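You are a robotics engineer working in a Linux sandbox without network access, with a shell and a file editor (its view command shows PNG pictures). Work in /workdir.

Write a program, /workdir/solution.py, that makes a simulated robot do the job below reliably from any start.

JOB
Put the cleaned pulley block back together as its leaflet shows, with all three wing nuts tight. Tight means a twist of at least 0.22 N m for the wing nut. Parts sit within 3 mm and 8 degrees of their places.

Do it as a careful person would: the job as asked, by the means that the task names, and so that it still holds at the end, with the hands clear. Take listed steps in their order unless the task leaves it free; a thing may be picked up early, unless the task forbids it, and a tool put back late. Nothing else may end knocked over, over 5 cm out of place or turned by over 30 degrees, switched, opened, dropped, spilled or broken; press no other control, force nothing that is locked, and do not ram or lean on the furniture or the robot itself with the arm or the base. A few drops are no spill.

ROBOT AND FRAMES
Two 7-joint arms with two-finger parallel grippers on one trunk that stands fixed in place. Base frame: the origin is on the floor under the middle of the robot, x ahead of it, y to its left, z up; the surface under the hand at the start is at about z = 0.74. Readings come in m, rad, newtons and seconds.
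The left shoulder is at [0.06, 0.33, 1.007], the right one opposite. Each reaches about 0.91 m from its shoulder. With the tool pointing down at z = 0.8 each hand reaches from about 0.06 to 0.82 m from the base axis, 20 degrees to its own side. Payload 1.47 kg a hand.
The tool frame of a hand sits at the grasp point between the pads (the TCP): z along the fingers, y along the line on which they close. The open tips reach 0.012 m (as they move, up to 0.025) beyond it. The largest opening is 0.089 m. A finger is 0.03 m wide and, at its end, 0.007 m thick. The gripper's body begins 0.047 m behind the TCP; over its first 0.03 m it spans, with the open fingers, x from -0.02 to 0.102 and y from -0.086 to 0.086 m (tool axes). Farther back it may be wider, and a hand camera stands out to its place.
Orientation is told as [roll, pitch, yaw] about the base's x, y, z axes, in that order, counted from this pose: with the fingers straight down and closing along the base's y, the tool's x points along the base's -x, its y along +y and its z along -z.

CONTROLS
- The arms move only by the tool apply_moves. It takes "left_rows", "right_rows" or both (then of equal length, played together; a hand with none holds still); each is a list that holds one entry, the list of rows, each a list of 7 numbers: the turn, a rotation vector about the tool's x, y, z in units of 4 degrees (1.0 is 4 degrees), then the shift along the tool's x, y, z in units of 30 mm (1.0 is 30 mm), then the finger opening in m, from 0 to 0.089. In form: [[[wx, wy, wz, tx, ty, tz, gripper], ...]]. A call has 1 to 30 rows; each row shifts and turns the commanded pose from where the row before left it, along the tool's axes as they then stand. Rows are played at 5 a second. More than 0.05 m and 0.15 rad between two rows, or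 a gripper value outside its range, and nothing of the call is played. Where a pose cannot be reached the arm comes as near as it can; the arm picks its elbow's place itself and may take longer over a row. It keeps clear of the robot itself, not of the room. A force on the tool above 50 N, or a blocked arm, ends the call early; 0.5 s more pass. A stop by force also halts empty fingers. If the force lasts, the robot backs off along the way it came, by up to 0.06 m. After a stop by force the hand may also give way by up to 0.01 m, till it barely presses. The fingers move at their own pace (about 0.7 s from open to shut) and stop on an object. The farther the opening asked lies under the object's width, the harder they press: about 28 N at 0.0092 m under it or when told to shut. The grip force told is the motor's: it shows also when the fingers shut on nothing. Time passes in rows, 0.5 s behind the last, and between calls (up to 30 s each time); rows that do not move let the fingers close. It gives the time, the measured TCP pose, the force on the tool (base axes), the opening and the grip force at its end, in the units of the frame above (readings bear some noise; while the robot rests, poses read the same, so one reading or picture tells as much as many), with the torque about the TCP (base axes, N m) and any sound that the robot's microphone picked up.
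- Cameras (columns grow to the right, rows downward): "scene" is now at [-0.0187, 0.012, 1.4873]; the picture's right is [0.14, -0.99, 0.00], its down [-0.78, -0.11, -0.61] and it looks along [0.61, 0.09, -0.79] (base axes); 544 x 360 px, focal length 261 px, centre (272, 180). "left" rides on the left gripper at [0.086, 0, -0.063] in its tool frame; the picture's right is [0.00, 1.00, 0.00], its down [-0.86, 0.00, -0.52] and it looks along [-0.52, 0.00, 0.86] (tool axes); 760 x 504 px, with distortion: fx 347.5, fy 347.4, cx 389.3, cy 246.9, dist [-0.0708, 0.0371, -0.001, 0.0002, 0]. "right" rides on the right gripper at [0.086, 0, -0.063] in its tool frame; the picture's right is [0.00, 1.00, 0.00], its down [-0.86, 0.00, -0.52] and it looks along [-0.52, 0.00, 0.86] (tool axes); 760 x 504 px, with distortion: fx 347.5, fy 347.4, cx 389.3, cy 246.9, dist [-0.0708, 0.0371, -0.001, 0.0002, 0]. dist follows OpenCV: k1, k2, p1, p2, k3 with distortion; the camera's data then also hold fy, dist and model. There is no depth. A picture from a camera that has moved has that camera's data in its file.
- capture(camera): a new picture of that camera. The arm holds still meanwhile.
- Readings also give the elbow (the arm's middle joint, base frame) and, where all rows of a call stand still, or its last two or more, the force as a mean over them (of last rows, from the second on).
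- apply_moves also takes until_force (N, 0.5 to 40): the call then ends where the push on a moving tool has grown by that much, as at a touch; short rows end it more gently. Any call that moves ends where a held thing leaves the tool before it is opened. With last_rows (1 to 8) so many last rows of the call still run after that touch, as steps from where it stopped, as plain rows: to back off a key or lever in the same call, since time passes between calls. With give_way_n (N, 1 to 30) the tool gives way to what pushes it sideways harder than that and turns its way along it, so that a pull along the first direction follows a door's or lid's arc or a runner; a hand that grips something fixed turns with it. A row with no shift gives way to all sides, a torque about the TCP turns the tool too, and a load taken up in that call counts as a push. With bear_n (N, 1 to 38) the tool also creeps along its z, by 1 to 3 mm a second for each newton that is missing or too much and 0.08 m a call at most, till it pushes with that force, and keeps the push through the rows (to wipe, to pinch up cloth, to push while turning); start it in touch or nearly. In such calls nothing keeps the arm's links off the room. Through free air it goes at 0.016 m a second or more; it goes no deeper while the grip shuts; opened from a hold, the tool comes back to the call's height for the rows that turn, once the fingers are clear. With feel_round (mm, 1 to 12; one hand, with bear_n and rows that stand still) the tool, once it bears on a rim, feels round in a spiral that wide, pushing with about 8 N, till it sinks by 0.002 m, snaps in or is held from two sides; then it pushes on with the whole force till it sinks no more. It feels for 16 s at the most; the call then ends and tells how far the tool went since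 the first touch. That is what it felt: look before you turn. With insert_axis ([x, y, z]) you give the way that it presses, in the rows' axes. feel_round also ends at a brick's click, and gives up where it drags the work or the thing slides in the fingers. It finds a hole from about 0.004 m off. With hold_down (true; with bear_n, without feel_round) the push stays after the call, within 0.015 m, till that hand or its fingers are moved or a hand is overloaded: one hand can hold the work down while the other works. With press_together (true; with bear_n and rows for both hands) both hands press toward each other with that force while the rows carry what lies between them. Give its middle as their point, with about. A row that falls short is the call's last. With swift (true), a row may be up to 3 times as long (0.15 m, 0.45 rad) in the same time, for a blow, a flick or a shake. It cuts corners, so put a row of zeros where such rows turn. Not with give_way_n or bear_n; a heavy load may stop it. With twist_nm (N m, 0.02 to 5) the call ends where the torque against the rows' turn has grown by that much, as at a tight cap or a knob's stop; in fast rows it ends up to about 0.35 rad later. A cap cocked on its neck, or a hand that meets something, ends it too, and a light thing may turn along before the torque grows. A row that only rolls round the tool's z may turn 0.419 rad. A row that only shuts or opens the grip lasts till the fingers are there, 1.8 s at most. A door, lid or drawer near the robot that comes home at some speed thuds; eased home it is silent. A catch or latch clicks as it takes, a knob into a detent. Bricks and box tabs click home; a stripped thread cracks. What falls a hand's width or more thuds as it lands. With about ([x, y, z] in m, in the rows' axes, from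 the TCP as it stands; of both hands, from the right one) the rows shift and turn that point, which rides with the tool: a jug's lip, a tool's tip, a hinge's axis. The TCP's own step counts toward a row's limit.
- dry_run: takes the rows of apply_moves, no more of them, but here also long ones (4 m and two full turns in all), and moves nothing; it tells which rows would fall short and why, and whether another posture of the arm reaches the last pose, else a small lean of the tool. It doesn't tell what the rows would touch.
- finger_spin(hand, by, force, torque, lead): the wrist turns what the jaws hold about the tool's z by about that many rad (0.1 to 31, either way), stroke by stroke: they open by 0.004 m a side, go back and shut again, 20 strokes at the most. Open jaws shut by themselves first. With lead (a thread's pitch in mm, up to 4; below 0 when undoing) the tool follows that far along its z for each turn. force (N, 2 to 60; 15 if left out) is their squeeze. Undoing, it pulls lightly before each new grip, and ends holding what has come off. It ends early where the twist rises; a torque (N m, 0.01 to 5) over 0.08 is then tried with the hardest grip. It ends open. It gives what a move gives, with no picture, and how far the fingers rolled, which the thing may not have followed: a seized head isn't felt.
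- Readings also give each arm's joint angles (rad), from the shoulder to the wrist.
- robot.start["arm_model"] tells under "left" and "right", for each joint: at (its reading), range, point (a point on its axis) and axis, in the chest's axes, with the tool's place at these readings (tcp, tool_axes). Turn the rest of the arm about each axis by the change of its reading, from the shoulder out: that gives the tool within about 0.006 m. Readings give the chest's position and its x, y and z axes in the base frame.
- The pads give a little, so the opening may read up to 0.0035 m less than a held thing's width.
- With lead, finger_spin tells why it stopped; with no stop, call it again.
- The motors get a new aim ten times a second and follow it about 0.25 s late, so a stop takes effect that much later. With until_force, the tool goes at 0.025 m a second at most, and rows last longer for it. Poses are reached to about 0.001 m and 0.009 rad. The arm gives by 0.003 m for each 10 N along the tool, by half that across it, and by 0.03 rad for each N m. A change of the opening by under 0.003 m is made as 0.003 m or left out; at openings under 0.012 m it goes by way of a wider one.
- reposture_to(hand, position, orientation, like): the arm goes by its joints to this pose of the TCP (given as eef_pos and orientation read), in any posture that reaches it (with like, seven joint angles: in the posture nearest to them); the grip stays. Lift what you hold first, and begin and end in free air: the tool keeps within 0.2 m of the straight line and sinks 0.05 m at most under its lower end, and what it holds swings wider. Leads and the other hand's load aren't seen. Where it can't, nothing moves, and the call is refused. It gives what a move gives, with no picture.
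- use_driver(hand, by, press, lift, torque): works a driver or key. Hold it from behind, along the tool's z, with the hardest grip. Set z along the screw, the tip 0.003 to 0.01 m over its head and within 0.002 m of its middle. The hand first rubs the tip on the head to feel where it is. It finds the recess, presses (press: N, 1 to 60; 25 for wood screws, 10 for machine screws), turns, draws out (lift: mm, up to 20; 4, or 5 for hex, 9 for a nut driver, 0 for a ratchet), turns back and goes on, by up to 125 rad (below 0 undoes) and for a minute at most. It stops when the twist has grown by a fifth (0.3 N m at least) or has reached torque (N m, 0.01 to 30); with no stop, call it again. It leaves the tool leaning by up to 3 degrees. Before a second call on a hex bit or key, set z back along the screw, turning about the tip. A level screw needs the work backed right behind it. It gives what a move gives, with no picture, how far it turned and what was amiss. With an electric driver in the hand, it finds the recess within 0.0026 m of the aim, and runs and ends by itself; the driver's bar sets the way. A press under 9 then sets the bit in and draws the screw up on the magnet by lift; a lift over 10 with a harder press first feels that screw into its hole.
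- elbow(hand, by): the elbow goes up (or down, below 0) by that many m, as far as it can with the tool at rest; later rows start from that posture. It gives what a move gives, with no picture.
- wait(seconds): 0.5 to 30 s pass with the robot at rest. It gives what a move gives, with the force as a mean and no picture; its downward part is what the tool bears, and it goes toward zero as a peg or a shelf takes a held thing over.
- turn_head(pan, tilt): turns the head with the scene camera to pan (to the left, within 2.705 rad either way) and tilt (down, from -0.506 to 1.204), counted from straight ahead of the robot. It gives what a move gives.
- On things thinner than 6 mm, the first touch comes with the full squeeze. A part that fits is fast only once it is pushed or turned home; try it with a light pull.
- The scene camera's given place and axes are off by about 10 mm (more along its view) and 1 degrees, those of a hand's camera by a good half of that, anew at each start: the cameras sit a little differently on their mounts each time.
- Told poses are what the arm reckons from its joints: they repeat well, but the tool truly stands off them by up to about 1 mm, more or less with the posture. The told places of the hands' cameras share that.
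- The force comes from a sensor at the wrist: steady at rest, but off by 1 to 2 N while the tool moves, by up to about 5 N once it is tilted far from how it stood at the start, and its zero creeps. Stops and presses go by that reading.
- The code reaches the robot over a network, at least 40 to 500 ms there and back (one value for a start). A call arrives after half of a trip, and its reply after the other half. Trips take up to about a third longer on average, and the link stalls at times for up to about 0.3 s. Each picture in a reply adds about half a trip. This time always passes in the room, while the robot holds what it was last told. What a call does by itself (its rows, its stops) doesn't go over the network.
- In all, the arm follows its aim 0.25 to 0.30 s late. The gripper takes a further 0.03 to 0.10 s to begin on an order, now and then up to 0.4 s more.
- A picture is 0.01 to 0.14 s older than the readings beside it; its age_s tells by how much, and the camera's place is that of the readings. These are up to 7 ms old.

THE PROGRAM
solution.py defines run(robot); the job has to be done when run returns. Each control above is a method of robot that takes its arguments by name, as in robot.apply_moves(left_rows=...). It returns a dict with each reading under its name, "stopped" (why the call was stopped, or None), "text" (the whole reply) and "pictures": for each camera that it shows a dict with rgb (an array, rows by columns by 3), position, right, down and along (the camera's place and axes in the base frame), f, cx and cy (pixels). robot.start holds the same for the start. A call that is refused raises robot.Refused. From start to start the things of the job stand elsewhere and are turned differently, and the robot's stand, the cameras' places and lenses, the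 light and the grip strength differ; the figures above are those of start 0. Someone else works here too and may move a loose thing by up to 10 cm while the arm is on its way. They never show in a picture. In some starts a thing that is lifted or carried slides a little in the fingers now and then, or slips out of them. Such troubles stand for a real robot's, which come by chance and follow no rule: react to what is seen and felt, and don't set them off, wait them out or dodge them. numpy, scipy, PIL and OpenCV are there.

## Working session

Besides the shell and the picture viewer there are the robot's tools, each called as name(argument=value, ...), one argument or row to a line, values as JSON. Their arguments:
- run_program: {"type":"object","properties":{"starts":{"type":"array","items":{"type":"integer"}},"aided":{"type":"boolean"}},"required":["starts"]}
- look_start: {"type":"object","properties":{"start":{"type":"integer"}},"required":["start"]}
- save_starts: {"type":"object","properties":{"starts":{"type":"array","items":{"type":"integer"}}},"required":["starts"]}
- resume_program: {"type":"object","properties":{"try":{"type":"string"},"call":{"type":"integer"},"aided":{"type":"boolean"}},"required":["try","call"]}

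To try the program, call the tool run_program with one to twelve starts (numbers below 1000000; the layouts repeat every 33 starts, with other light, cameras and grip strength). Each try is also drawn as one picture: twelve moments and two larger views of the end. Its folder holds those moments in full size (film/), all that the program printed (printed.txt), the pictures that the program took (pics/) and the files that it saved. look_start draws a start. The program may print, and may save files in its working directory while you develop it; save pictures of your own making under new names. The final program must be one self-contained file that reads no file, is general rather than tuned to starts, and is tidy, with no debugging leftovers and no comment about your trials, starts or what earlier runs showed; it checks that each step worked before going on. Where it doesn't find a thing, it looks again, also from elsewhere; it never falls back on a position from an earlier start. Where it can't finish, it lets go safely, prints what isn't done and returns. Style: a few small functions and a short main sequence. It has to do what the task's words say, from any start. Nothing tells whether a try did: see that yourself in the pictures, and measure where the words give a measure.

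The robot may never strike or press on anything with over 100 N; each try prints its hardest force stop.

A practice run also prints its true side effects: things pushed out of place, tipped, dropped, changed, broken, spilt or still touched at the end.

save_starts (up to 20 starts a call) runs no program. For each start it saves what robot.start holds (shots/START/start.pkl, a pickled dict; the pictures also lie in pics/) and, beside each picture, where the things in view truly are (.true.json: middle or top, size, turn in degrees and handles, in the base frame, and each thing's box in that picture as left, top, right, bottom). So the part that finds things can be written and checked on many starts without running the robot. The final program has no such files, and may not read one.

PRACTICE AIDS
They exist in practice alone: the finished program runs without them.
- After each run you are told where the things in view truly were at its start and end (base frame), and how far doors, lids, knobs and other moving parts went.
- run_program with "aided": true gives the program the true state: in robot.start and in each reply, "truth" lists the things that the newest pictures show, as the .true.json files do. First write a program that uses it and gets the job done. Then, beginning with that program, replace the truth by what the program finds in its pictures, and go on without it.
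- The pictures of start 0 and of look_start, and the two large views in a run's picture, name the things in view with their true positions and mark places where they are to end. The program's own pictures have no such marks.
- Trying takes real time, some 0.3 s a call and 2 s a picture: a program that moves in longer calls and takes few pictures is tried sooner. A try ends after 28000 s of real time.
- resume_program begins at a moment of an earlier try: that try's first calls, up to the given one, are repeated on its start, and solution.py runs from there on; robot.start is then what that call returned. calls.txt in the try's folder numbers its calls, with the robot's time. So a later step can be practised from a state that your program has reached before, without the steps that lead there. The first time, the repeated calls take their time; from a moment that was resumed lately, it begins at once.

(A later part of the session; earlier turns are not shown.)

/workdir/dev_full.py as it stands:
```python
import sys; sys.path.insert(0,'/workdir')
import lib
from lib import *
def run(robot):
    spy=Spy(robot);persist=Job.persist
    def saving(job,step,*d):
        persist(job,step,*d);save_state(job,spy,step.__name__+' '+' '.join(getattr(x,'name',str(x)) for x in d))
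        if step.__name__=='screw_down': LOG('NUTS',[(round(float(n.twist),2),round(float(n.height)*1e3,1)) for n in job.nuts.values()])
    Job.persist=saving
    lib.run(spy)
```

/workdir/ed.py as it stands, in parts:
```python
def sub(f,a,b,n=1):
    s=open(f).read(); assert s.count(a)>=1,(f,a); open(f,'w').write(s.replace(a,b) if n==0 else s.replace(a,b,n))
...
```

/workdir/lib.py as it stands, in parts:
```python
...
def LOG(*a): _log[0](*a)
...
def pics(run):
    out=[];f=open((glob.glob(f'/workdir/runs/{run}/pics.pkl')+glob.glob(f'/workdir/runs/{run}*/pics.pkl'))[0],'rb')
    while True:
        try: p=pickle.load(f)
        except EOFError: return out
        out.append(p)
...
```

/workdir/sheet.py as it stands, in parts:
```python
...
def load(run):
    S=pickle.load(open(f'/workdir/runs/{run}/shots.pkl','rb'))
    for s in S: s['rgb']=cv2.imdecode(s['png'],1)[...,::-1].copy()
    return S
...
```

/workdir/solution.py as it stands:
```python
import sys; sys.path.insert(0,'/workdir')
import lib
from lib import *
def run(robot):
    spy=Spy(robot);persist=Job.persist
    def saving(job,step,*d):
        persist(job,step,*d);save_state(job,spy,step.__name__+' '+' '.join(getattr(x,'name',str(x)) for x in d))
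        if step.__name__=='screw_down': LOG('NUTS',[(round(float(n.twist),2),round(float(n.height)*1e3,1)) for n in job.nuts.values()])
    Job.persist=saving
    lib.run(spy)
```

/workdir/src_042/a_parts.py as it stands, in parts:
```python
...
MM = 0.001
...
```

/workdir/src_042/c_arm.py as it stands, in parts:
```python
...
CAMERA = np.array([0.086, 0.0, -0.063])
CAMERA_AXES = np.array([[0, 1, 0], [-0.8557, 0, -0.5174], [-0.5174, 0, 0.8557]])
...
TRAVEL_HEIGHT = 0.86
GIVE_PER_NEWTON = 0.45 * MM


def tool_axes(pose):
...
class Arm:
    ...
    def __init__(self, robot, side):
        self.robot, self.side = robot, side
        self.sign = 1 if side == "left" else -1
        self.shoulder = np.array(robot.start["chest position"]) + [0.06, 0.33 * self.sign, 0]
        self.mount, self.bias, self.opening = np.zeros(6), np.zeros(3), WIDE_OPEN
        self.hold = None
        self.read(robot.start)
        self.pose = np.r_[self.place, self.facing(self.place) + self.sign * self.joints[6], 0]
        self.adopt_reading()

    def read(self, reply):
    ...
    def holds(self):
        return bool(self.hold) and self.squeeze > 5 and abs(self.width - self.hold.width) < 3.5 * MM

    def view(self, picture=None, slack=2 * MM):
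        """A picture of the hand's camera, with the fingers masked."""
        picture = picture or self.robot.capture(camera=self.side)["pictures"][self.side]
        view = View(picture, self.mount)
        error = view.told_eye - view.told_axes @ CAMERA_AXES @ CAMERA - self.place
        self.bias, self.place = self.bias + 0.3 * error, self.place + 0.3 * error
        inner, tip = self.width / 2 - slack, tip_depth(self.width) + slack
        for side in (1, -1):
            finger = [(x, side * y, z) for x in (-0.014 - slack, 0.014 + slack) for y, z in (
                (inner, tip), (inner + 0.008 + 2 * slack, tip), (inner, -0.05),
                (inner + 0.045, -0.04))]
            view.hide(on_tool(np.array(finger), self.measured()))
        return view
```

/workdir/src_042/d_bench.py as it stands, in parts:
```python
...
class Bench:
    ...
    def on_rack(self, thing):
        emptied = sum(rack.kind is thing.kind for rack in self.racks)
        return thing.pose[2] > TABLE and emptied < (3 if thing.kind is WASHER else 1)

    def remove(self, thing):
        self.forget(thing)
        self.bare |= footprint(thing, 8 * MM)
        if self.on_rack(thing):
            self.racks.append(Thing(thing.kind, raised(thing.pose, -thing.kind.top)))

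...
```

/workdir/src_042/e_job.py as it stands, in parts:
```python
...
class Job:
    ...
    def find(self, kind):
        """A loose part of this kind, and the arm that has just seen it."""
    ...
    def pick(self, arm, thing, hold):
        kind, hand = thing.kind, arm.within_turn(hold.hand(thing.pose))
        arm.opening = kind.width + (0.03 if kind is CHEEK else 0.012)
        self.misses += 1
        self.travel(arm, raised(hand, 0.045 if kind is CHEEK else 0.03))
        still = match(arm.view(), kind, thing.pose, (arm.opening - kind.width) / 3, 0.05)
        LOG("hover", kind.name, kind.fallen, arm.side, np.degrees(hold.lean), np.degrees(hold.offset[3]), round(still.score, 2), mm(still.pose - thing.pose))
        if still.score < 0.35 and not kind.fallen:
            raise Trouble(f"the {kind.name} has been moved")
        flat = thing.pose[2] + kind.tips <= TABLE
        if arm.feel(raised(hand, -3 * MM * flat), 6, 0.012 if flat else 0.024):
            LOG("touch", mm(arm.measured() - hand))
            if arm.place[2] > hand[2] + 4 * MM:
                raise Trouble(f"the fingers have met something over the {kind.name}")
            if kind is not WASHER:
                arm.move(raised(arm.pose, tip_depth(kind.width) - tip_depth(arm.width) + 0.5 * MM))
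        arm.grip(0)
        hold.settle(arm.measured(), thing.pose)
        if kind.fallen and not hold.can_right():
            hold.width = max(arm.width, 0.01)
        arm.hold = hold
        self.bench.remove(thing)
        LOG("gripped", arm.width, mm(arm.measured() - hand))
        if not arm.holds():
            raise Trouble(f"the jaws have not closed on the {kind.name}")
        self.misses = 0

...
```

```bash
cd /workdir && for d in runs/039_start*; do grep -h -A3 "hover middle" $d/log.txt | grep "until_force" | cut -c1-130 | head -1; done; cat src/b_vision.py | sed -n 100,215p
```

```text
[165]     apply r 7 {'until_force': 6} [0.7116, -0.1046, 0.7727] [0.0, 0.2, -105.3] F [-0.2, -0.4, -0.4] M [0.05, -0.05, -0.02] w 
[216]     apply r 7 {'until_force': 6} [0.642, -0.2019, 0.7718] [0.0, 0.0, -114.2] F [-0.1, 0.6, 0.3] M [-0.1, -0.03, 0.0] w 0.072
[179]     apply r 7 {'until_force': 6} [0.6838, -0.1866, 0.7718] [0.1, -0.1, -92.3] F [0.0, -0.1, 0.6] M [0.01, 0.01, 0.02] w 0.07
[167]     apply r 7 {'until_force': 6} [0.7151, -0.1627, 0.7724] [0.0, -0.2, -111.2] F [0.0, -0.2, 0.1] M [0.03, 0.01, 0.01] w 0.0
[167]     apply r 7 {'until_force': 6} [0.6648, -0.1931, 0.7725] [-0.1, 0.3, -87.2] F [0.0, -0.4, -0.1] M [0.06, 0.0, 0.01] w 0.07
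[178]     apply r 7 {'until_force': 6} [0.705, -0.0575, 0.7723] [0.2, 0.0, -90.3] F [-0.5, 0.4, 0.8] M [-0.05, -0.07, 0.02] w 0.07
[179]     apply r 7 {'until_force': 6} [0.6056, -0.2113, 0.7729] [0.0, -0.1, -117.2] F [-0.2, 0.1, 0.6] M [-0.03, -0.02, 0.01] w 0
[179]     apply r 7 {'until_force': 6} [0.6788, -0.1597, 0.7725] [0.1, 0.2, -84.9] F [0.3, -0.3, 0.4] M [0.03, 0.06, 0.01] w 0.072
[170]     apply r 7 {'until_force': 6} [0.6374, -0.1119, 0.7732] [-0.1, 0.2, -95.5] F [-0.3, -0.2, 0.1] M [0.04, -0.04, -0.01] w 0
[164]     apply r 7 {'until_force': 6} [0.6233, -0.0654, 0.7725] [0.0, -0.1, -93.5] F [0.5, -0.3, 0.5] M [0.04, 0.07, 0.01] w 0.07
[167]     apply r 7 {'until_force': 6} [0.6361, -0.094, 0.7723] [0.0, -0.2, -75.7] F [0.3, 0.0, -0.1] M [0.01, 0.05, 0.0] w 0.0721
[192]     apply r 7 {'until_force': 6} [0.7113, -0.105, 0.773] [-0.2, 0.0, -105.1] F [-0.1, -1.2, 0.4] M [0.17, -0.02, -0.01] w 0.
        inward = (-turn_z(yaw) @ normals.T)[:2].astype(np.float32) / len(points)
        _, score, _, at = cv2.minMaxLoc(np.tensordot(inward, windows[:, row, column]))
        shift = (np.array(at) - steps) * cell
        fits.append(Thing(kind, np.r_[pose[:2] + shift, pose[2], yaw], score))
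    return max(fits, key=lambda thing: thing.score)


def find_edges(view, kind, pose, reach):
    """Looks within reach pixels for the part's outline.

    Returns the share of its visible length that was found, and a function that gives the
    distances in pixels between these edges and the outline at any pose.
    """
    points, normals = kind.rim(turn_z(-pose[3]) @ (view.eye - pose[:3]))
    pixels = view.project(placed(points, pose))
    along = view.project(placed(points + np.cross([0, 0, 1e-4], normals), pose)) - pixels
    out = along[:, ::-1] * [-1, 1] / np.linalg.norm(along, axis=1, keepdims=True)
    steps = np.arange(-reach - 1, reach + 1.01, 0.125)
    lines = (pixels[:, None] + steps[:, None] * out[:, None]).T[::-1]
    profile = map_coordinates(view.layers[kind.colour], lines, order=1, mode="nearest").T
    visible = map_coordinates(view.layers["clear"], lines, order=0).min(0) > 0
    fall = profile[:, :-16] - profile[:, 16:]
    at = fall.argmax(1)
    found = visible & (fall.max(1) > 0.12) & (at > 0) & (at < fall.shape[1] - 1)
    edges = pixels + steps[at + 8, None] * out

    def misses(other):
        return ((view.project(placed(points[found], other)) - edges[found]) * out[found]).sum(1)

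    return found.sum() / max(visible.sum(), 0.3 * len(points)), misses


def refine(view, kind, pose, free=2, reaches=(5, 2.5)):
    """Fits the outline to the edges in a view, by its yaw and its first free coordinates.

    The score is the share of the outline that agrees.
    """
    ways = np.diag([1, 1, 1, 1 / kind.radius])[[*range(free)] + [3] * bool(kind.symmetry)] * MM
    for reach in reaches:
        share, misses = find_edges(view, kind, pose, reach)
        if share < 0.15:
            return Thing(kind, pose, 0.0)
        fit = least_squares(lambda x: misses(pose + x @ ways), np.zeros(len(ways)), loss="cauchy",
                            f_scale=reach / 5)
        pose = pose + fit.x @ ways
    return Thing(kind, pose, share * np.mean(np.abs(fit.fun) < 1))


def sized_plate(view, pose):
    """A red plate at the height at which it looks its size, which a camera's error may alter."""
    return refine(view, CHEEK, pose, 3, (8, 5, 2.5))


def solve_mount(views, poses):
    """The camera's mounting error and the cheek plate's pose that fit all these views of it.

    poses holds where each view, as mounted so far, shows the plate.
    """
    found = [find_edges(view, CHEEK, pose, 2.5)[1] for view, pose in zip(views, poses)]

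    def plate(x):
        return np.insert(poses[0][[0, 1, 3]] + x[6:9] * MM, 2, TABLE)

    def misses(x):
        for view in views:
            view.remount(x[:6] * MM)
        return np.concatenate([f(plate(x)) for f in found]) + x[9]

    fit = least_squares(misses, least_squares(misses, np.zeros(10)).x, loss="cauchy", f_scale=0.4)
    if np.median(np.abs(fit.fun)) > 0.6:
        raise Trouble("the views of the cheek plate disagree")
    return fit.x[:6] * MM, plate(fit.x)


def patch(view, colour, point, radius):
    span = np.linspace(-radius, radius, 9)
    return view.sample(level_grid(point[0] + span, point[1] + span, point[2]), colour)[0]


def plausible(view, thing):
    """Tells apart the things that have much the same outline."""
    top = thing.pose[:3] + [0, 0, thing.kind.top]
    if thing.kind.upright is SPACER:
        return patch(view, "grey", top, 5 * MM).mean() > 0.15
    if thing.kind in (CHEEK, COVER):
        pinned = match(view, PINS, sized_plate(view, thing.pose).pose, 6 * MM, 0.1).score > 0.5
        return pinned == (thing.kind is CHEEK)
    if thing.kind in (COLLAR, WASHER):
        return (patch(view, "black", top, 2 * MM).max() > 0.9) == (thing.kind is COLLAR)
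    return True


def along_gleam(view, kind, pose):
    """The pose of a fallen tube, turned so that its axis runs along the gleam on it."""
    span = np.linspace(-4 * MM, 4 * MM, 17)
    shade = view.sample(placed(level_grid(span, span, kind.top), pose), "black")[0]
    return pose + [0, 0, 0, np.pi / 2 * (shade.mean(0).std() > shade.mean(1).std())]


def locate(view, kind, near, reach=0.015):
    """The part that a view shows near a place (on its rack, on the table or fallen), or None."""
    fits = []
    for shape, z in {(kind, kind.lies_at), (kind, TABLE), (FALLEN.get(kind, kind), TABLE)}:
        guess = view.slide(raised(near[:3], shape.top), z + shape.top)
        rough = match(view, shape, np.r_[guess[:2], z, 0], reach)
        if shape.fallen and not kind.symmetry:
            rough.pose = along_gleam(view, shape, rough.pose)
        rough = match(view, shape, rough.pose, 3 * MM, 0.2)
        fine = sized_plate(view, rough.pose) if kind is CHEEK else refine(view, shape, rough.pose)
        fine.pose[2] = z
        LOG("locate", kind.name, shape.fallen, z, round(rough.score, 2), round(fine.score, 2), mm(fine.pose), plausible(view, fine))
        matches = rough.score > shape.sure and (fine.score > 0.55 or shape.symmetry)
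        if matches and (kind is COVER or plausible(view, fine)):
            score = rough.score + fine.score + 0.05 * (z == kind.lies_at)
            fits.append(Thing(shape, fine.pose, score))
    return max(fits, key=lambda thing: thing.score, default=None)
```

```bash
cd /workdir && cat > t20.py <<'E'
from lib import *
for run in ['044_start519']+[d.split('/')[-1] for d in sorted(glob.glob('runs/039_start*'))]:
    P=pics(run)
    for hand in('left','right'):
        E=[]
        for p in P:
            if p['hand']!=hand: continue
            r=p['read'];ax=Rotation.from_euler('xyz',r[hand+'_orientation']).as_matrix()@DOWNWARD
            A=np.column_stack([p['right'],p['down'],p['along']])
            T=A@CAMERA_AXES
            e=np.array(p['position'])-T@CAMERA-np.array(r[hand+'_eef_pos'])
            E.append(np.r_[e*1e3,T.T@e*1e3,Rotation.from_matrix(ax.T@T).as_rotvec()*1e3])
        E=np.array(E);print(run,hand,len(E),E.mean(0),E.std(0))
E
python t20.py
```

```text
044_start519 left 32 [-0.13 -0.76  0.14  0.38  0.27 -0.1   0.08  1.    0.18] [0.21 0.22 0.15 0.49 0.47 0.21 1.05 0.85 0.66]
044_start519 right 67 [-0.38 -1.29 -4.8  -2.58  0.32  4.36 -0.8   0.67  0.13] [0.42 0.96 0.31 0.37 0.27 0.2  0.85 0.86 0.71]
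039_start311 left 53 [ 0.65  0.21  0.21  0.29 -0.38 -0.16 -0.03  0.15  0.54] [0.19 0.23 0.15 0.45 0.35 0.21 0.59 0.69 0.67]
039_start311 right 49 [0.35 0.65 0.03 0.58 0.07 0.12 0.26 0.68 0.45] [0.16 0.17 0.18 0.28 0.38 0.23 0.62 0.54 0.55]
039_start314 left 66 [-0.56  0.39  0.2  -0.31 -0.14 -0.28  0.82 -0.07 -0.39] [0.17 0.18 0.16 0.3  0.51 0.2  0.82 0.74 0.72]
039_start314 right 52 [-0.53  0.07  0.05 -0.19 -0.16 -0.11  0.87  0.39 -0.31] [0.16 0.18 0.19 0.32 0.37 0.25 0.62 1.01 0.63]
039_start317 left 58 [ 0.51  0.39  0.18  0.38 -0.34 -0.08 -0.48  0.32 -0.21] [0.17 0.18 0.19 0.34 0.34 0.21 0.71 0.69 0.62]
039_start317 right 43 [ 0.21  0.54  0.11  0.37 -0.19 -0.03 -0.23  0.11 -0.06] [0.19 0.18 0.16 0.29 0.37 0.19 0.82 0.63 0.7 ]
039_start320 left 54 [-0.39 -0.85  0.23  0.48  0.5  -0.11 -0.59  0.06 -0.54] [0.18 0.17 0.17 0.55 0.4  0.26 1.05 0.87 0.62]
039_start320 right 44 [-0.02 -0.6   0.03 -0.32  0.12 -0.12  1.13  0.27 -0.07] [0.19 0.17 0.18 0.4  0.36 0.21 0.83 0.91 0.49]
039_start323 left 49 [-0.23  0.64  0.28 -0.18 -0.1  -0.33 -0.24 -0.38  0.13] [0.21 0.19 0.18 0.4  0.54 0.22 1.25 0.72 0.49]
039_start323 right 51 [-0.44  0.6   0.04  0.39 -0.46  0.07  0.82  0.87  0.44] [0.18 0.17 0.18 0.37 0.3  0.25 0.65 0.91 0.65]
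039_start326 left 69 [ 0.11 -0.72  0.24  0.36  0.5  -0.16 -0.95  0.25  0.09] [0.2  0.17 0.19 0.35 0.33 0.23 0.72 0.78 0.6 ]
039_start326 right 38 [ 0.3  -0.48  0.11  0.11  0.33 -0.06 -0.41 -0.15  0.21] [0.23 0.19 0.21 0.41 0.33 0.25 1.05 0.79 0.65]
039_start329 left 59 [-0.3  -0.48  0.21  0.08  0.37 -0.22 -0.31  0.33  0.6 ] [0.18 0.19 0.18 0.38 0.3  0.19 0.65 0.62 0.56]
039_start329 right 52 [-0.05 -0.45  0.04 -0.    0.21 -0.03 -0.18  0.34  0.42] [0.22 0.19 0.22 0.31 0.38 0.24 0.67 0.65 0.57]
039_start332 left 56 [ 0.81  0.07  0.21  0.41 -0.32 -0.13  0.17  0.15 -0.43] [0.2  0.19 0.15 0.46 0.51 0.22 0.55 0.62 0.53]
039_start332 right 44 [ 0.6   0.62  0.02  0.56  0.31  0.13  0.23  0.5  -0.33] [0.16 0.15 0.15 0.33 0.5  0.16 0.72 0.68 0.61]
039_start335 left 65 [-0.51  0.46  0.22 -0.23  0.09 -0.27  0.05  0.49  0.5 ] [0.18 0.18 0.16 0.4  0.53 0.2  0.69 0.63 0.56]
039_start335 right 43 [-0.61  0.32  0.05  0.16 -0.49 -0.02 -0.23  0.53  0.32] [0.15 0.16 0.16 0.35 0.35 0.2  0.83 0.69 0.47]
039_start338 left 61 [ 1.01 -0.22  0.18  0.87 -0.05  0.03  0.37  1.3   1.79] [0.24 0.19 0.19 0.39 0.48 0.28 0.98 1.21 0.67]
039_start338 right 42 [ 0.93  0.26  0.01  0.65 -0.12  0.18 -0.17  1.16  1.45] [0.29 0.19 0.16 0.42 0.6  0.27 1.07 0.87 0.69]
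039_start341 left 139 [ 0.73 -0.74  0.2   0.72 -0.05 -0.03  0.47  0.5   0.11] [0.19 0.19 0.18 0.34 0.73 0.22 0.75 0.98 0.63]
039_start341 right 35 [ 0.82 -0.1   0.04  0.14  0.6   0.01 -0.65  0.6  -0.16] [0.16 0.18 0.18 0.4  0.4  0.25 1.   0.76 0.59]
039_start344 left 69 [-0.44 -0.59  0.16  0.23  0.37 -0.1  -0.66  1.29  0.19] [0.17 0.22 0.19 0.54 0.34 0.27 1.26 1.29 0.72]
039_start344 right 45 [-0.13 -0.58  0.16 -0.28  0.05 -0.25 -0.73 -0.95  0.2 ] [0.17 0.2  0.17 0.36 0.38 0.26 1.11 1.14 0.66]
```

```bash
cd /workdir && ls shots | wc -l && cat > t21.py <<'E'
from lib import *
rows=[]
for d in sorted(glob.glob('shots/*'),key=lambda s:int(s.split('/')[1])):
    r=pickle.load(open(d+'/start.pkl','rb'))
    for hand in('left','right'):
        p=r['pictures'][hand]
        T=np.column_stack([p['right'],p['down'],p['along']])@CAMERA_AXES
        ax=Rotation.from_euler('xyz',r[hand+'_orientation']).as_matrix()@DOWNWARD
        e=np.array(p['position'])-T@CAMERA-np.array(r[hand+'_eef_pos'])
        rows.append((int(d.split('/')[1]),hand,CAMERA_AXES@T.T@e*1e3,Rotation.from_matrix(ax.T@T).as_rotvec()*1e3,p['f']))
E=np.array([np.r_[r[2],r[3],r[4]] for r in rows]);print(len(E),E.mean(0),E.std(0),np.abs(E).max(0))
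for r in rows:
    if np.abs(r[2]).max()>1.5: print(r)
E
python t21.py; sed -n 1,60p src/b_vision.py
```

```text
34
68 [  0.02  -0.17  -0.18  -0.12   0.03   0.25 347.5 ] [0.54 0.55 0.55 0.98 0.92 1.17 0.  ] [  1.09   2.65   3.42   2.95   2.44   3.46 347.5 ]
(2, 'right', array([-0.29, -2.65, -0.54]), array([-0.7 , -0.94,  0.4 ]), 347.5)
(11, 'right', array([-0.13,  0.56,  3.42]), array([-1.11, -0.75, -1.28]), 347.5)

# ---------------------------------------------------------------- seeing

def colour_layers(rgb):
    """How red, yellow, grey and black each pixel is: 0 on bare wood, about 1 or more on a part."""
    image = cv2.GaussianBlur(rgb.astype(np.float32), (0, 0), 0.7) + 1
    small = cv2.resize(image, None, fx=1 / 8, fy=1 / 8, interpolation=cv2.INTER_AREA)
    hue, light = np.log(small[..., [0, 2]] / small[..., [1]]), small.mean(2)
    warm = (np.abs(hue - [0.14, -0.27]) < [0.16, 0.2]).all(2) & (light > 0.6 * np.median(light))
    warm |= warm.sum() < 50
    wood = np.linalg.norm(hue - np.median(hue[warm], axis=0), axis=2) < 0.08
    wood = (wood & (light > 0.55 * np.median(light[warm])))[..., None].astype(np.float32)
    local = cv2.GaussianBlur(small * wood, (0, 0), 5) + 1e-3 * np.median(small[warm], axis=0)
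    local /= cv2.GaussianBlur(wood, (0, 0), 5)[..., None] + 1e-3
    r, g, b = np.moveaxis(image / cv2.resize(local, image.shape[1::-1]), 2, 0)
    return {"red": (r - g) / 0.35, "yellow": (g - b) / 0.3, "grey": (b - r) / 0.22,
            "black": (0.7 - r) / 0.35}


class View:
    """A hand camera's picture; mount corrects the camera's told place and axes."""

    def __init__(self, picture, mount):
        self.layers = colour_layers(picture["rgb"])
        axes = np.column_stack([picture[k] for k in ("right", "down", "along")])
        self.told_axes = Rotation.from_matrix(axes).as_matrix()
        self.told_eye = np.array(picture["position"])
        self.focal = np.array([picture["f"], picture.get("fy", picture["f"])])
        self.middle = np.array([picture["cx"], picture["cy"]])
        self.distortion = picture.get("dist", np.zeros(5))
        self.layers["clear"] = np.pad(np.ones_like(self.layers["red"])[3:-3, 3:-3], 3)
        self.remount(mount)

    def remount(self, mount):
        self.eye = self.told_eye + self.told_axes @ mount[:3]
        self.axes = self.told_axes @ Rotation.from_rotvec(mount[3:]).as_matrix()

    def project(self, points):
        local = (points - self.eye) @ self.axes
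        x, y = (np.clip(local[..., i] / np.maximum(local[..., 2], MM), -2, 2) for i in (0, 1))
        k1, k2, p1, p2, k3 = self.distortion
        r = x * x + y * y
        bulge = 1 + r * (k1 + r * (k2 + r * k3))
        return np.stack([x * bulge + 2 * p1 * x * y + p2 * (r + 2 * x * x),
                         y * bulge + 2 * p2 * x * y + p1 * (r + 2 * y * y)],
                        -1) * self.focal + self.middle

    def slide(self, points, z):
        """Where the lines of sight through points meet the height z."""
        return self.eye + (points - self.eye) * (z - self.eye[2]) / (points[..., 2:] - self.eye[2])

    def hide(self, points, clear=0):
        """Marks what lies behind a convex body as not seen."""
        hull = cv2.convexHull(self.project(points).astype(np.int32))
        cv2.fillConvexPoly(self.layers["clear"], hull, clear)

    def without(self, things, points=np.zeros((0, 3)), colour=None):
        """The same view with these points and things masked, or only what they show of a colour."""
        view, spots = copy(self), np.ones_like(self.layers["clear"])
        column, row = self.project(points).astype(int).clip(0, np.array(spots.shape[::-1]) - 1).T
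```

save_starts(
  starts=[519,552,585,600,601,602,603,604,605,606,607,608,609,610,611,612,613,614,615,616],
)

```text
shots/519: start.pkl, pics/000_scene.true.json, pics/000_right.true.json, pics/000_left.true.json
shots/552: start.pkl, pics/000_scene.true.json, pics/000_right.true.json, pics/000_left.true.json
shots/585: start.pkl, pics/000_scene.true.json, pics/000_right.true.json, pics/000_left.true.json
shots/600: start.pkl, pics/000_scene.true.json, pics/000_right.true.json, pics/000_left.true.json
shots/601: start.pkl, pics/000_scene.true.json, pics/000_right.true.json, pics/000_left.true.json
shots/602: start.pkl, pics/000_scene.true.json, pics/000_right.true.json, pics/000_left.true.json
shots/603: start.pkl, pics/000_scene.true.json, pics/000_right.true.json, pics/000_left.true.json
shots/604: start.pkl, pics/000_scene.true.json, pics/000_right.true.json, pics/000_left.true.json
shots/605: start.pkl, pics/000_scene.true.json, pics/000_right.true.json, pics/000_left.true.json
shots/606: start.pkl, pics/000_scene.true.json, pics/000_right.true.json, pics/000_left.true.json
shots/607: start.pkl, pics/000_scene.true.json, pics/000_right.true.json, pics/000_left.true.json
shots/608: start.pkl, pics/000_scene.true.json, pics/000_right.true.json, pics/000_left.true.json
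shots/609: start.pkl, pics/000_scene.true.json, pics/000_right.true.json, pics/000_left.true.json
shots/610: start.pkl, pics/000_scene.true.json, pics/000_right.true.json, pics/000_left.true.json
shots/611: start.pkl, pics/000_scene.true.json, pics/000_right.true.json, pics/000_left.true.json
shots/612: start.pkl, pics/000_scene.true.json, pics/000_right.true.json, pics/000_left.true.json
shots/613: start.pkl, pics/000_scene.true.json, pics/000_right.true.json, pics/000_left.true.json
shots/614: start.pkl, pics/000_scene.true.json, pics/000_right.true.json, pics/000_left.true.json
shots/615: start.pkl, pics/000_scene.true.json, pics/000_right.true.json, pics/000_left.true.json
shots/616: start.pkl, pics/000_scene.true.json, pics/000_right.true.json, pics/000_left.true.json
```

```bash
cd /workdir && python t21.py
```

```text
108 [  0.    -0.21  -0.12   0.     0.18   0.08 347.5 ] [0.55 0.52 0.76 0.97 0.92 1.16 0.  ] [  1.24   2.65   5.     2.95   3.08   3.67 347.5 ]
(2, 'right', array([-0.29, -2.65, -0.54]), array([-0.7 , -0.94,  0.4 ]), 347.5)
(11, 'right', array([-0.13,  0.56,  3.42]), array([-1.11, -0.75, -1.28]), 347.5)
(519, 'right', array([-0.56,  0.01,  5.  ]), array([-0.52,  0.44, -0.25]), 347.5)
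(552, 'left', array([ 0.01, -0.76,  3.31]), array([0.32, 0.45, 0.48]), 347.5)
```

save_starts(
  starts=[617,618,619,620,621,622,623,624,625,626,627,628,629,630,631,632,633,634,635,636],
)

```text
shots/617: start.pkl, pics/000_scene.true.json, pics/000_right.true.json, pics/000_left.true.json
shots/618: start.pkl, pics/000_scene.true.json, pics/000_right.true.json, pics/000_left.true.json
shots/619: start.pkl, pics/000_scene.true.json, pics/000_right.true.json, pics/000_left.true.json
shots/620: start.pkl, pics/000_scene.true.json, pics/000_right.true.json, pics/000_left.true.json
shots/621: start.pkl, pics/000_scene.true.json, pics/000_right.true.json, pics/000_left.true.json
shots/622: start.pkl, pics/000_scene.true.json, pics/000_right.true.json, pics/000_left.true.json
shots/623: start.pkl, pics/000_scene.true.json, pics/000_right.true.json, pics/000_left.true.json
shots/624: start.pkl, pics/000_scene.true.json, pics/000_right.true.json, pics/000_left.true.json
shots/625: start.pkl, pics/000_scene.true.json, pics/000_right.true.json, pics/000_left.true.json
shots/626: start.pkl, pics/000_scene.true.json, pics/000_right.true.json, pics/000_left.true.json
shots/627: start.pkl, pics/000_scene.true.json, pics/000_right.true.json, pics/000_left.true.json
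shots/628: start.pkl, pics/000_scene.true.json, pics/000_right.true.json, pics/000_left.true.json
shots/629: start.pkl, pics/000_scene.true.json, pics/000_right.true.json, pics/000_left.true.json
shots/630: start.pkl, pics/000_scene.true.json, pics/000_right.true.json, pics/000_left.true.json
shots/631: start.pkl, pics/000_scene.true.json, pics/000_right.true.json, pics/000_left.true.json
shots/632: start.pkl, pics/000_scene.true.json, pics/000_right.true.json, pics/000_left.true.json
shots/633: start.pkl, pics/000_scene.true.json, pics/000_right.true.json, pics/000_left.true.json
shots/634: start.pkl, pics/000_scene.true.json, pics/000_right.true.json, pics/000_left.true.json
shots/635: start.pkl, pics/000_scene.true.json, pics/000_right.true.json, pics/000_left.true.json
shots/636: start.pkl, pics/000_scene.true.json, pics/000_right.true.json, pics/000_left.true.json
```

```bash
cd /workdir && python t21.py; python - <<'E'
import pickle
for s in (519,0,11,2):
    r=pickle.load(open(f'/workdir/shots/{s}/start.pkl','rb'))
    t=r.get('text','')
    i=t.find('rides on')
    print(s,[k for k in r['pictures']['right']],t[i-20:i+200] if i>0 else t[:200])
E
```

```text
148 [  0.01  -0.2   -0.12   0.02   0.28   0.02 347.5 ] [0.55 0.51 0.67 0.94 0.94 1.12 0.  ] [  1.24   2.65   5.     2.95   3.08   3.67 347.5 ]
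(2, 'right', array([-0.29, -2.65, -0.54]), array([-0.7 , -0.94,  0.4 ]), 347.5)
(11, 'right', array([-0.13,  0.56,  3.42]), array([-1.11, -0.75, -1.28]), 347.5)
(519, 'right', array([-0.56,  0.01,  5.  ]), array([-0.52,  0.44, -0.25]), 347.5)
(552, 'left', array([ 0.01, -0.76,  3.31]), array([0.32, 0.45, 0.48]), 347.5)
519 ['position', 'right', 'down', 'along', 'f', 'cx', 'cy', 'fy', 'dist', 'model', 'age_s', 'rgb'] time_s: 0.0
left_eef_pos: [0.422, 0.1905, 1.0248]
left_orientation: [-0.001, 0.0, 0.004]
left_force: [0.0, 0.0, 0.0]
left_moment: [0.0, 0.0, 0.0]
left_grip_width: 0.0888
left_grip_force: 0.0
left_join
0 ['position', 'right', 'down', 'along', 'f', 'cx', 'cy', 'fy', 'dist', 'model', 'age_s', 'rgb'] time_s: 0.0
left_eef_pos: [0.3665, 0.1385, 1.0755]
left_orientation: [0.0, 0.0, 0.002]
left_force: [0.0, 0.0, 0.0]
left_moment: [0.0, 0.0, 0.0]
left_grip_width: 0.0888
left_grip_force: 0.1
left_joint 
11 ['position', 'right', 'down', 'along', 'f', 'cx', 'cy', 'fy', 'dist', 'model', 'age_s', 'rgb'] time_s: 0.0
left_eef_pos: [0.4094, 0.424, 1.0619]
left_orientation: [0.002, -0.002, -0.002]
left_force: [0.0, 0.0, 0.0]
left_moment: [0.0, 0.0, 0.0]
left_grip_width: 0.0887
left_grip_force: 0.0
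left_j
2 ['position', 'right', 'down', 'along', 'f', 'cx', 'cy', 'fy', 'dist', 'model', 'age_s', 'rgb'] time_s: 0.0
left_eef_pos: [0.4262, 0.3217, 1.022]
left_orientation: [-0.002, -0.002, 0.0]
left_force: [0.0, 0.0, 0.0]
left_moment: [0.0, 0.0, 0.0]
left_grip_width: 0.0888
left_grip_force: 0.1
left_joi
```

```bash
cd /workdir && ./lg 044_start519 | grep -v locate | awk -F'[][]' '$2>=213' | cut -c1-150 | head -70
```

```text
[214] drag [75.  0.] [ 0.58 -0.19 12.05 -0.1  -0.11] [ 0.3 -0.5  0.5]
[215] dragged None [17.68 59.21 12.05 -0.1   0.4 ] [ 1.1 -3.9  5.2]
[219] block right [-0.1  -0.03  0.   -0.16] 0.95 0.76 0.79
[223] search middle plate [745.68 -94.79 740.  ] None 1
[227] hover middle plate False right 0.0 0.0 0.99 [0. 0. 0. 0.]
[229] gripped 0.0 [ 1.16  0.38  5.3  -0.07  0.06]
[229] TROUBLE the jaws have not closed on the middle plate
[236] search middle plate [ 726.49 -118.84  740.  ] None 1
[240] drag [135.   0.] [ 0.57  0.01 12.29  0.01  0.17] [ 0.5 -0.8  0.2]
[241] dragged None [-52.93  52.61   4.59  -0.1   -0.11] [ 0.7 -0.7 -0.4]
[244] block right [0.2  0.09 0.   0.13] 0.96 0.81 0.8
[248] hover middle plate False right 0.0 0.0 0.99 [0. 0. 0. 0.]
[249] touch [ 0.63  0.01  4.91 -0.14 -0.11]
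[249] TROUBLE the fingers have met something over the middle plate
[257] block right [-0.29 -0.2   0.   -0.21] 0.95 0.77 0.76
[261] hover middle plate False right 0.0 0.0 0.99 [0. 0. 0. 0.]
[262] touch [ 0.8  -0.01  4.93 -0.28  0.11]
[262] TROUBLE the fingers have met something over the middle plate
[270] block right [-0.38 -0.01  0.   -0.06] 0.96 0.71 0.71
[274] hover middle plate False right 0.0 0.0 0.99 [0. 0. 0. 0.]
[275] touch [ 0.76 -0.76  5.13 -0.07 -0.11]
[275] TROUBLE the fingers have met something over the middle plate
[283] block right [0.46 0.11 0.   0.35] 0.94 0.79 0.74
[287] hover middle plate False right 0.0 0.0 0.99 [0. 0. 0. 0.]
[288] touch [ 0.89  0.29  5.51 -0.3   0.11]
[288] TROUBLE the fingers have met something over the middle plate
[296] block right [-0.29 -0.14  0.   -0.22] 0.96 0.73 0.74
[300] hover middle plate False right 0.0 0.0 0.99 [0. 0. 0. 0.]
[301] touch [ 0.71  0.16  5.13 -0.36 -0.11]
[301] TROUBLE the fingers have met something over the middle plate
[309] block right [0.41 0.11 0.   0.1 ] 0.96 0.74 0.75
[313] hover middle plate False right 0.0 0.0 0.99 [0. 0. 0. 0.]
[314] touch [0.43 0.21 5.31 0.01 0.06]
[314] TROUBLE the fingers have met something over the middle plate
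[322] block right [-0.04  0.11  0.   -0.13] 0.96 0.71 0.71
[326] hover middle plate False right 0.0 0.0 0.99 [0. 0. 0. 0.]
[327] touch [ 1.57 -0.52  4.77 -0.36 -0.11]
[327] TROUBLE the fingers have met something over the middle plate
[335] block right [0.03 0.09 0.   0.2 ] 0.95 0.8 0.79
[339] hover middle plate False right 0.0 0.0 0.99 [0. 0. 0. 0.]
[340] touch [ 1.19  0.16  4.94  0.01 -0.17]
[340] TROUBLE the fingers have met something over the middle plate
```

```bash
cd /workdir && cat ed.py | head -30 && cat > t22.py <<'E'
from lib import *
for run in ['044_start519']+[d.split('/')[-1] for d in sorted(glob.glob('runs/039_start*'))[:6]]:
    P=pics(run)
    for hand in('left','right'):
        old=np.zeros(3);N=np.diag([0.1,0.1,2,0.01,0.01,0.01]);S=np.zeros(6);out=[]
        for p in P:
            if p['hand']!=hand: continue
            r=p['read']
            T=Rotation.from_matrix(np.column_stack([p['right'],p['down'],p['along']])).as_matrix()@CAMERA_AXES
            e=np.array(p['position'])-T@CAMERA-np.array(r[hand+'_eef_pos'])
            old+=0.3*(e-old);W=np.c_[np.eye(3),T];N=N+W.T@W;S+=W.T@e;x=np.linalg.solve(N,S)
            out.append(np.r_[old,x]*1e3)
        out=np.array(out)
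        print(run,hand)
        for i in (0,5,15,len(out)-1): print('    ',i,out[i][:3],out[i][3:6],out[i][6:])
E
python t22.py
```

```text
def sub(f,a,b,n=1):
    s=open(f).read(); assert s.count(a)>=1,(f,a); open(f,'w').write(s.replace(a,b) if n==0 else s.replace(a,b,n))
def between(f,a,b,new):
    s=open(f).read(); i=s.index(a); j=s.index(b,i); open(f,'w').write(s[:i]+new+s[j:])
A='src/a_parts.py';B='src/b_vision.py';C='src/c_arm.py';D='src/d_bench.py';E='src/e_job.py'
044_start519 left
     0 [-0.17 -0.22  0.01] [-0.05 -0.07  0.  ] [ 0.67  0.52 -0.02]
     5 [-0.27 -0.79  0.05] [-0.02 -0.09  0.  ] [ 0.81  0.24 -0.04]
     15 [-0.1  -0.56  0.2 ] [-0.17 -0.62 -0.02] [ 0.28  0.   -0.12]
     31 [-0.14 -0.83  0.13] [-0.19 -0.7  -0.03] [ 0.23 -0.02 -0.13]
044_start519 right
     0 [-0.03 -0.94 -1.31] [-0.01 -0.28 -0.02] [-2.81 -0.1   4.3 ]
     5 [ 0.37 -1.54 -4.13] [-0.05 -0.6  -0.04] [-2.39  0.08  4.35]
     15 [-0.73 -0.48 -4.79] [ 0.14 -0.6  -0.03] [-2.33 -0.09  4.35]
     66 [-0.54 -1.52 -4.76] [ 0.15 -0.6  -0.06] [-2.37 -0.06  4.33]
039_start311 left
     0 [ 0.19 -0.06  0.07] [ 0.06 -0.02  0.  ] [ 0.18 -0.57 -0.24]
     5 [0.49 0.01 0.22] [ 0.06 -0.    0.  ] [ 0.01 -0.5  -0.26]
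     15 [0.56 0.42 0.11] [0.58 0.34 0.01] [ 0.29 -0.   -0.17]
     52 [0.79 0.26 0.12] [0.57 0.32 0.03] [ 0.28 -0.01 -0.12]
039_start311 right
     0 [0.03 0.25 0.04] [0.01 0.08 0.  ] [ 0.76  0.1  -0.15]
     5 [0.21 0.58 0.07] [ 0.15  0.58 -0.01] [ 0.07  0.11 -0.08]
     15 [ 0.42  0.55 -0.04] [ 0.31  0.56 -0.03] [ 0.07  0.   -0.03]
     48 [0.35 0.7  0.05] [ 0.33  0.59 -0.06] [ 0.1   0.   -0.07]
039_start314 left
     0 [-0.2   0.07  0.1 ] [-0.06  0.02  0.  ] [-0.19  0.59 -0.32]
     5 [-0.6   0.17  0.18] [-0.07  0.05  0.  ] [-0.14  0.63 -0.18]
     15 [-0.49  0.38  0.23] [-0.63  0.44 -0.01] [ 0.23  0.06 -0.19]
     65 [-0.6   0.18  0.23] [-0.65  0.44 -0.05] [ 0.21  0.02 -0.21]
039_start314 right
     0 [-0.26  0.03 -0.09] [-0.08  0.01 -0.  ] [ 0.1  -0.77  0.3 ]
     5 [-0.5   0.13 -0.16] [-0.35 -0.06 -0.02] [ 0.18 -0.29  0.22]
     15 [-0.57 -0.02  0.06] [-0.64  0.04 -0.04] [0.15 0.02 0.06]
     51 [-0.56  0.03  0.18] [-0.61  0.04 -0.08] [ 0.17  0.01 -0.09]
039_start317 left
     0 [0.01 0.06 0.1 ] [0.   0.02 0.  ] [-0.17 -0.02 -0.32]
     5 [0.44 0.18 0.  ] [0.05 0.03 0.  ] [-0.19 -0.37 -0.05]
     15 [0.53 0.43 0.15] [ 0.43  0.44 -0.04] [ 0.2   0.06 -0.16]
     57 [0.5  0.36 0.13] [ 0.43  0.44 -0.07] [ 0.19  0.03 -0.21]
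039_start317 right
     0 [ 0.07  0.19 -0.02] [ 0.02  0.06 -0.  ] [0.56 0.21 0.05]
     5 [0.06 0.53 0.1 ] [ 0.13  0.51 -0.01] [ 0.16  0.   -0.06]
     15 [0.27 0.5  0.03] [0.1  0.45 0.03] [ 0.21  0.05 -0.03]
     42 [0.1  0.54 0.15] [0.12 0.5  0.01] [ 0.2   0.01 -0.05]
039_start320 left
     0 [-0.13 -0.28  0.08] [-0.04 -0.09  0.  ] [ 0.85  0.39 -0.28]
     5 [-0.45 -0.77  0.12] [-0.02 -0.09  0.  ] [ 0.83  0.48 -0.17]
     15 [-0.45 -0.81  0.24] [-0.46 -0.78 -0.01] [ 0.16  0.06 -0.17]
     53 [-0.26 -0.88  0.2 ] [-0.41 -0.77  0.02] [ 0.18  0.02 -0.18]
039_start320 right
     0 [-0.02 -0.15 -0.02] [-0.01 -0.05 -0.  ] [-0.45 -0.05  0.06]
     5 [-0.12 -0.55 -0.12] [-0.05 -0.63 -0.01] [ 0.1  -0.01  0.12]
     15 [-0.08 -0.69  0.08] [-0.05 -0.73  0.02] [ 0.21 -0.01  0.05]
     43 [-0.07 -0.66  0.13] [-0.06 -0.71 -0.04] [ 0.17 -0.   -0.03]
039_start323 left
     0 [-0.07  0.14  0.07] [-0.02  0.04  0.  ] [-0.42  0.21 -0.22]
     5 [-0.23  0.38  0.24] [-0.01  0.04  0.  ] [-0.43  0.23 -0.24]
     15 [-0.34  0.82  0.27] [-0.3   0.7   0.03] [ 0.22 -0.04 -0.19]
     48 [-0.18  0.63  0.35] [-0.29  0.72  0.05] [ 0.23 -0.01 -0.18]
039_start323 right
     0 [-0.13  0.2  -0.03] [-0.04  0.06 -0.  ] [ 0.59 -0.39  0.1 ]
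     5 [-0.46  0.52 -0.11] [-0.42  0.43 -0.  ] [ 0.22 -0.01  0.1 ]
     15 [-0.56  0.56  0.1 ] [-0.51  0.48  0.02] [0.17 0.08 0.01]
     50 [-0.45  0.69 -0.01] [-0.47  0.5   0.08] [0.13 0.01 0.08]
039_start326 left
     0 [-0.1  -0.25  0.06] [-0.03 -0.07  0.  ] [ 0.74  0.3  -0.2 ]
     5 [-0.01 -0.81  0.05] [-0.   -0.08  0.  ] [ 0.8   0.02 -0.04]
     15 [-0.03 -0.66  0.27] [-0.11 -0.65 -0.01] [ 0.25 -0.02 -0.18]
     68 [ 0.13 -0.82  0.18] [-0.02 -0.68  0.07] [ 0.21 -0.01 -0.12]
039_start326 right
     0 [ 0.07 -0.11 -0.06] [ 0.02 -0.03 -0.  ] [-0.33  0.21  0.19]
     5 [ 0.23 -0.28  0.11] [-0.15 -0.65  0.03] [ 0.29  0.36 -0.03]
     15 [ 0.29 -0.51  0.13] [ 0.26 -0.56  0.02] [ 0.2  -0.07 -0.05]
     37 [ 0.24 -0.6   0.02] [ 0.22 -0.57 -0.  ] [ 0.23 -0.02 -0.06]
```

```bash
cd /workdir && cp -r src src_044 && python - <<'E'
from ed import *
sub(C,'''        self.hold = None
        self.read(robot.start)
''','''        self.hold, self.weights, self.errors = None, np.diag(BIAS_PRIOR), np.zeros(6)
        self.read(robot.start)
''')
sub(C,'''GIVE_PER_NEWTON = 0.45 * MM
''','''GIVE_PER_NEWTON = 0.45 * MM
BIAS_PRIOR = [0.1, 0.1, 2, 0.01, 0.01, 0.01]
''')
sub(C,'''        error = view.told_eye - view.told_axes @ CAMERA_AXES @ CAMERA - self.place
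        self.bias, self.place = self.bias + 0.3 * error, self.place + 0.3 * error
''','''        self.learn_bias(view)
''')
sub(C,'''    def view(self, picture=None''','''    def learn_bias(self, view):
        """Fits the bias of the arm's readings to the steadier told places of its camera.

        Whatever of the difference turns with the tool is the camera's seat on it, not a bias.
        """
        tool, reading = view.told_axes @ CAMERA_AXES, self.place - self.bias
        ways = np.c_[np.eye(3), tool]
        self.weights = self.weights + ways.T @ ways
        self.errors = self.errors + ways.T @ (view.told_eye - tool @ CAMERA - reading)
        self.bias = np.linalg.solve(self.weights, self.errors)[:3]
        self.place = reading + self.bias

    def view(self, picture=None''')
sub(E,'''        self.bench.remove(thing)
        LOG("gripped"''','''        if arm.holds() or not self.bench.on_rack(thing):
            self.bench.remove(thing)
        LOG("gripped"''')
E
cat > t23.py <<'E'
from lib import *
for d in sorted(glob.glob('runs/03[3-9]_start*')+glob.glob('runs/04*_start*')):
    if not os.path.exists(d+'/pics.pkl'): continue
    P=pics(d.split('/')[-1])
    for hand in('left','right'):
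        Ws=[];es=[]
        for p in P:
            if p['hand']!=hand: continue
            r=p['read']
            T=Rotation.from_matrix(np.column_stack([p['right'],p['down'],p['along']])).as_matrix()@CAMERA_AXES
            es.append(np.array(p['position'])-T@CAMERA-np.array(r[hand+'_eef_pos']));Ws.append(np.c_[np.eye(3),T])
        if len(es)<10: continue
        W=np.vstack(Ws);e=np.concatenate(es);x=np.linalg.solve(W.T@W+np.diag(BIAS_PRIOR),W.T@e);res=np.abs(W@x-e).max()*1e3
        if res>0.9 or np.abs(x[3:]).max()>0.6e-3: print(d,hand,len(es),x*1e3,round(res,2))
E
python t23.py
```

```text
runs/033_start178 left 281 [-0.52 -0.58 -0.03 -0.57 -0.01  1.26] 0.72
runs/033_start224 right 145 [-0.21 -0.41  0.03  4.57  0.02  2.8 ] 0.45
runs/034_start178 left 65 [-0.51 -0.6  -0.06 -0.6  -0.04  1.22] 0.46
runs/034_start224 right 51 [-0.2  -0.44 -0.01  4.59 -0.01  2.77] 0.43
runs/034_start225 left 58 [0.65 0.23 0.04 2.47 0.15 1.26] 0.4
runs/039_start338 left 61 [ 0.84 -0.24 -0.    0.24 -0.08 -0.13] 1.13
runs/044_start519 right 67 [ 0.15 -0.6  -0.06 -2.37 -0.06  4.33] 0.44
```

```bash
cd /workdir && cp dev_full.py solution.py
```

```text
(no output)
```

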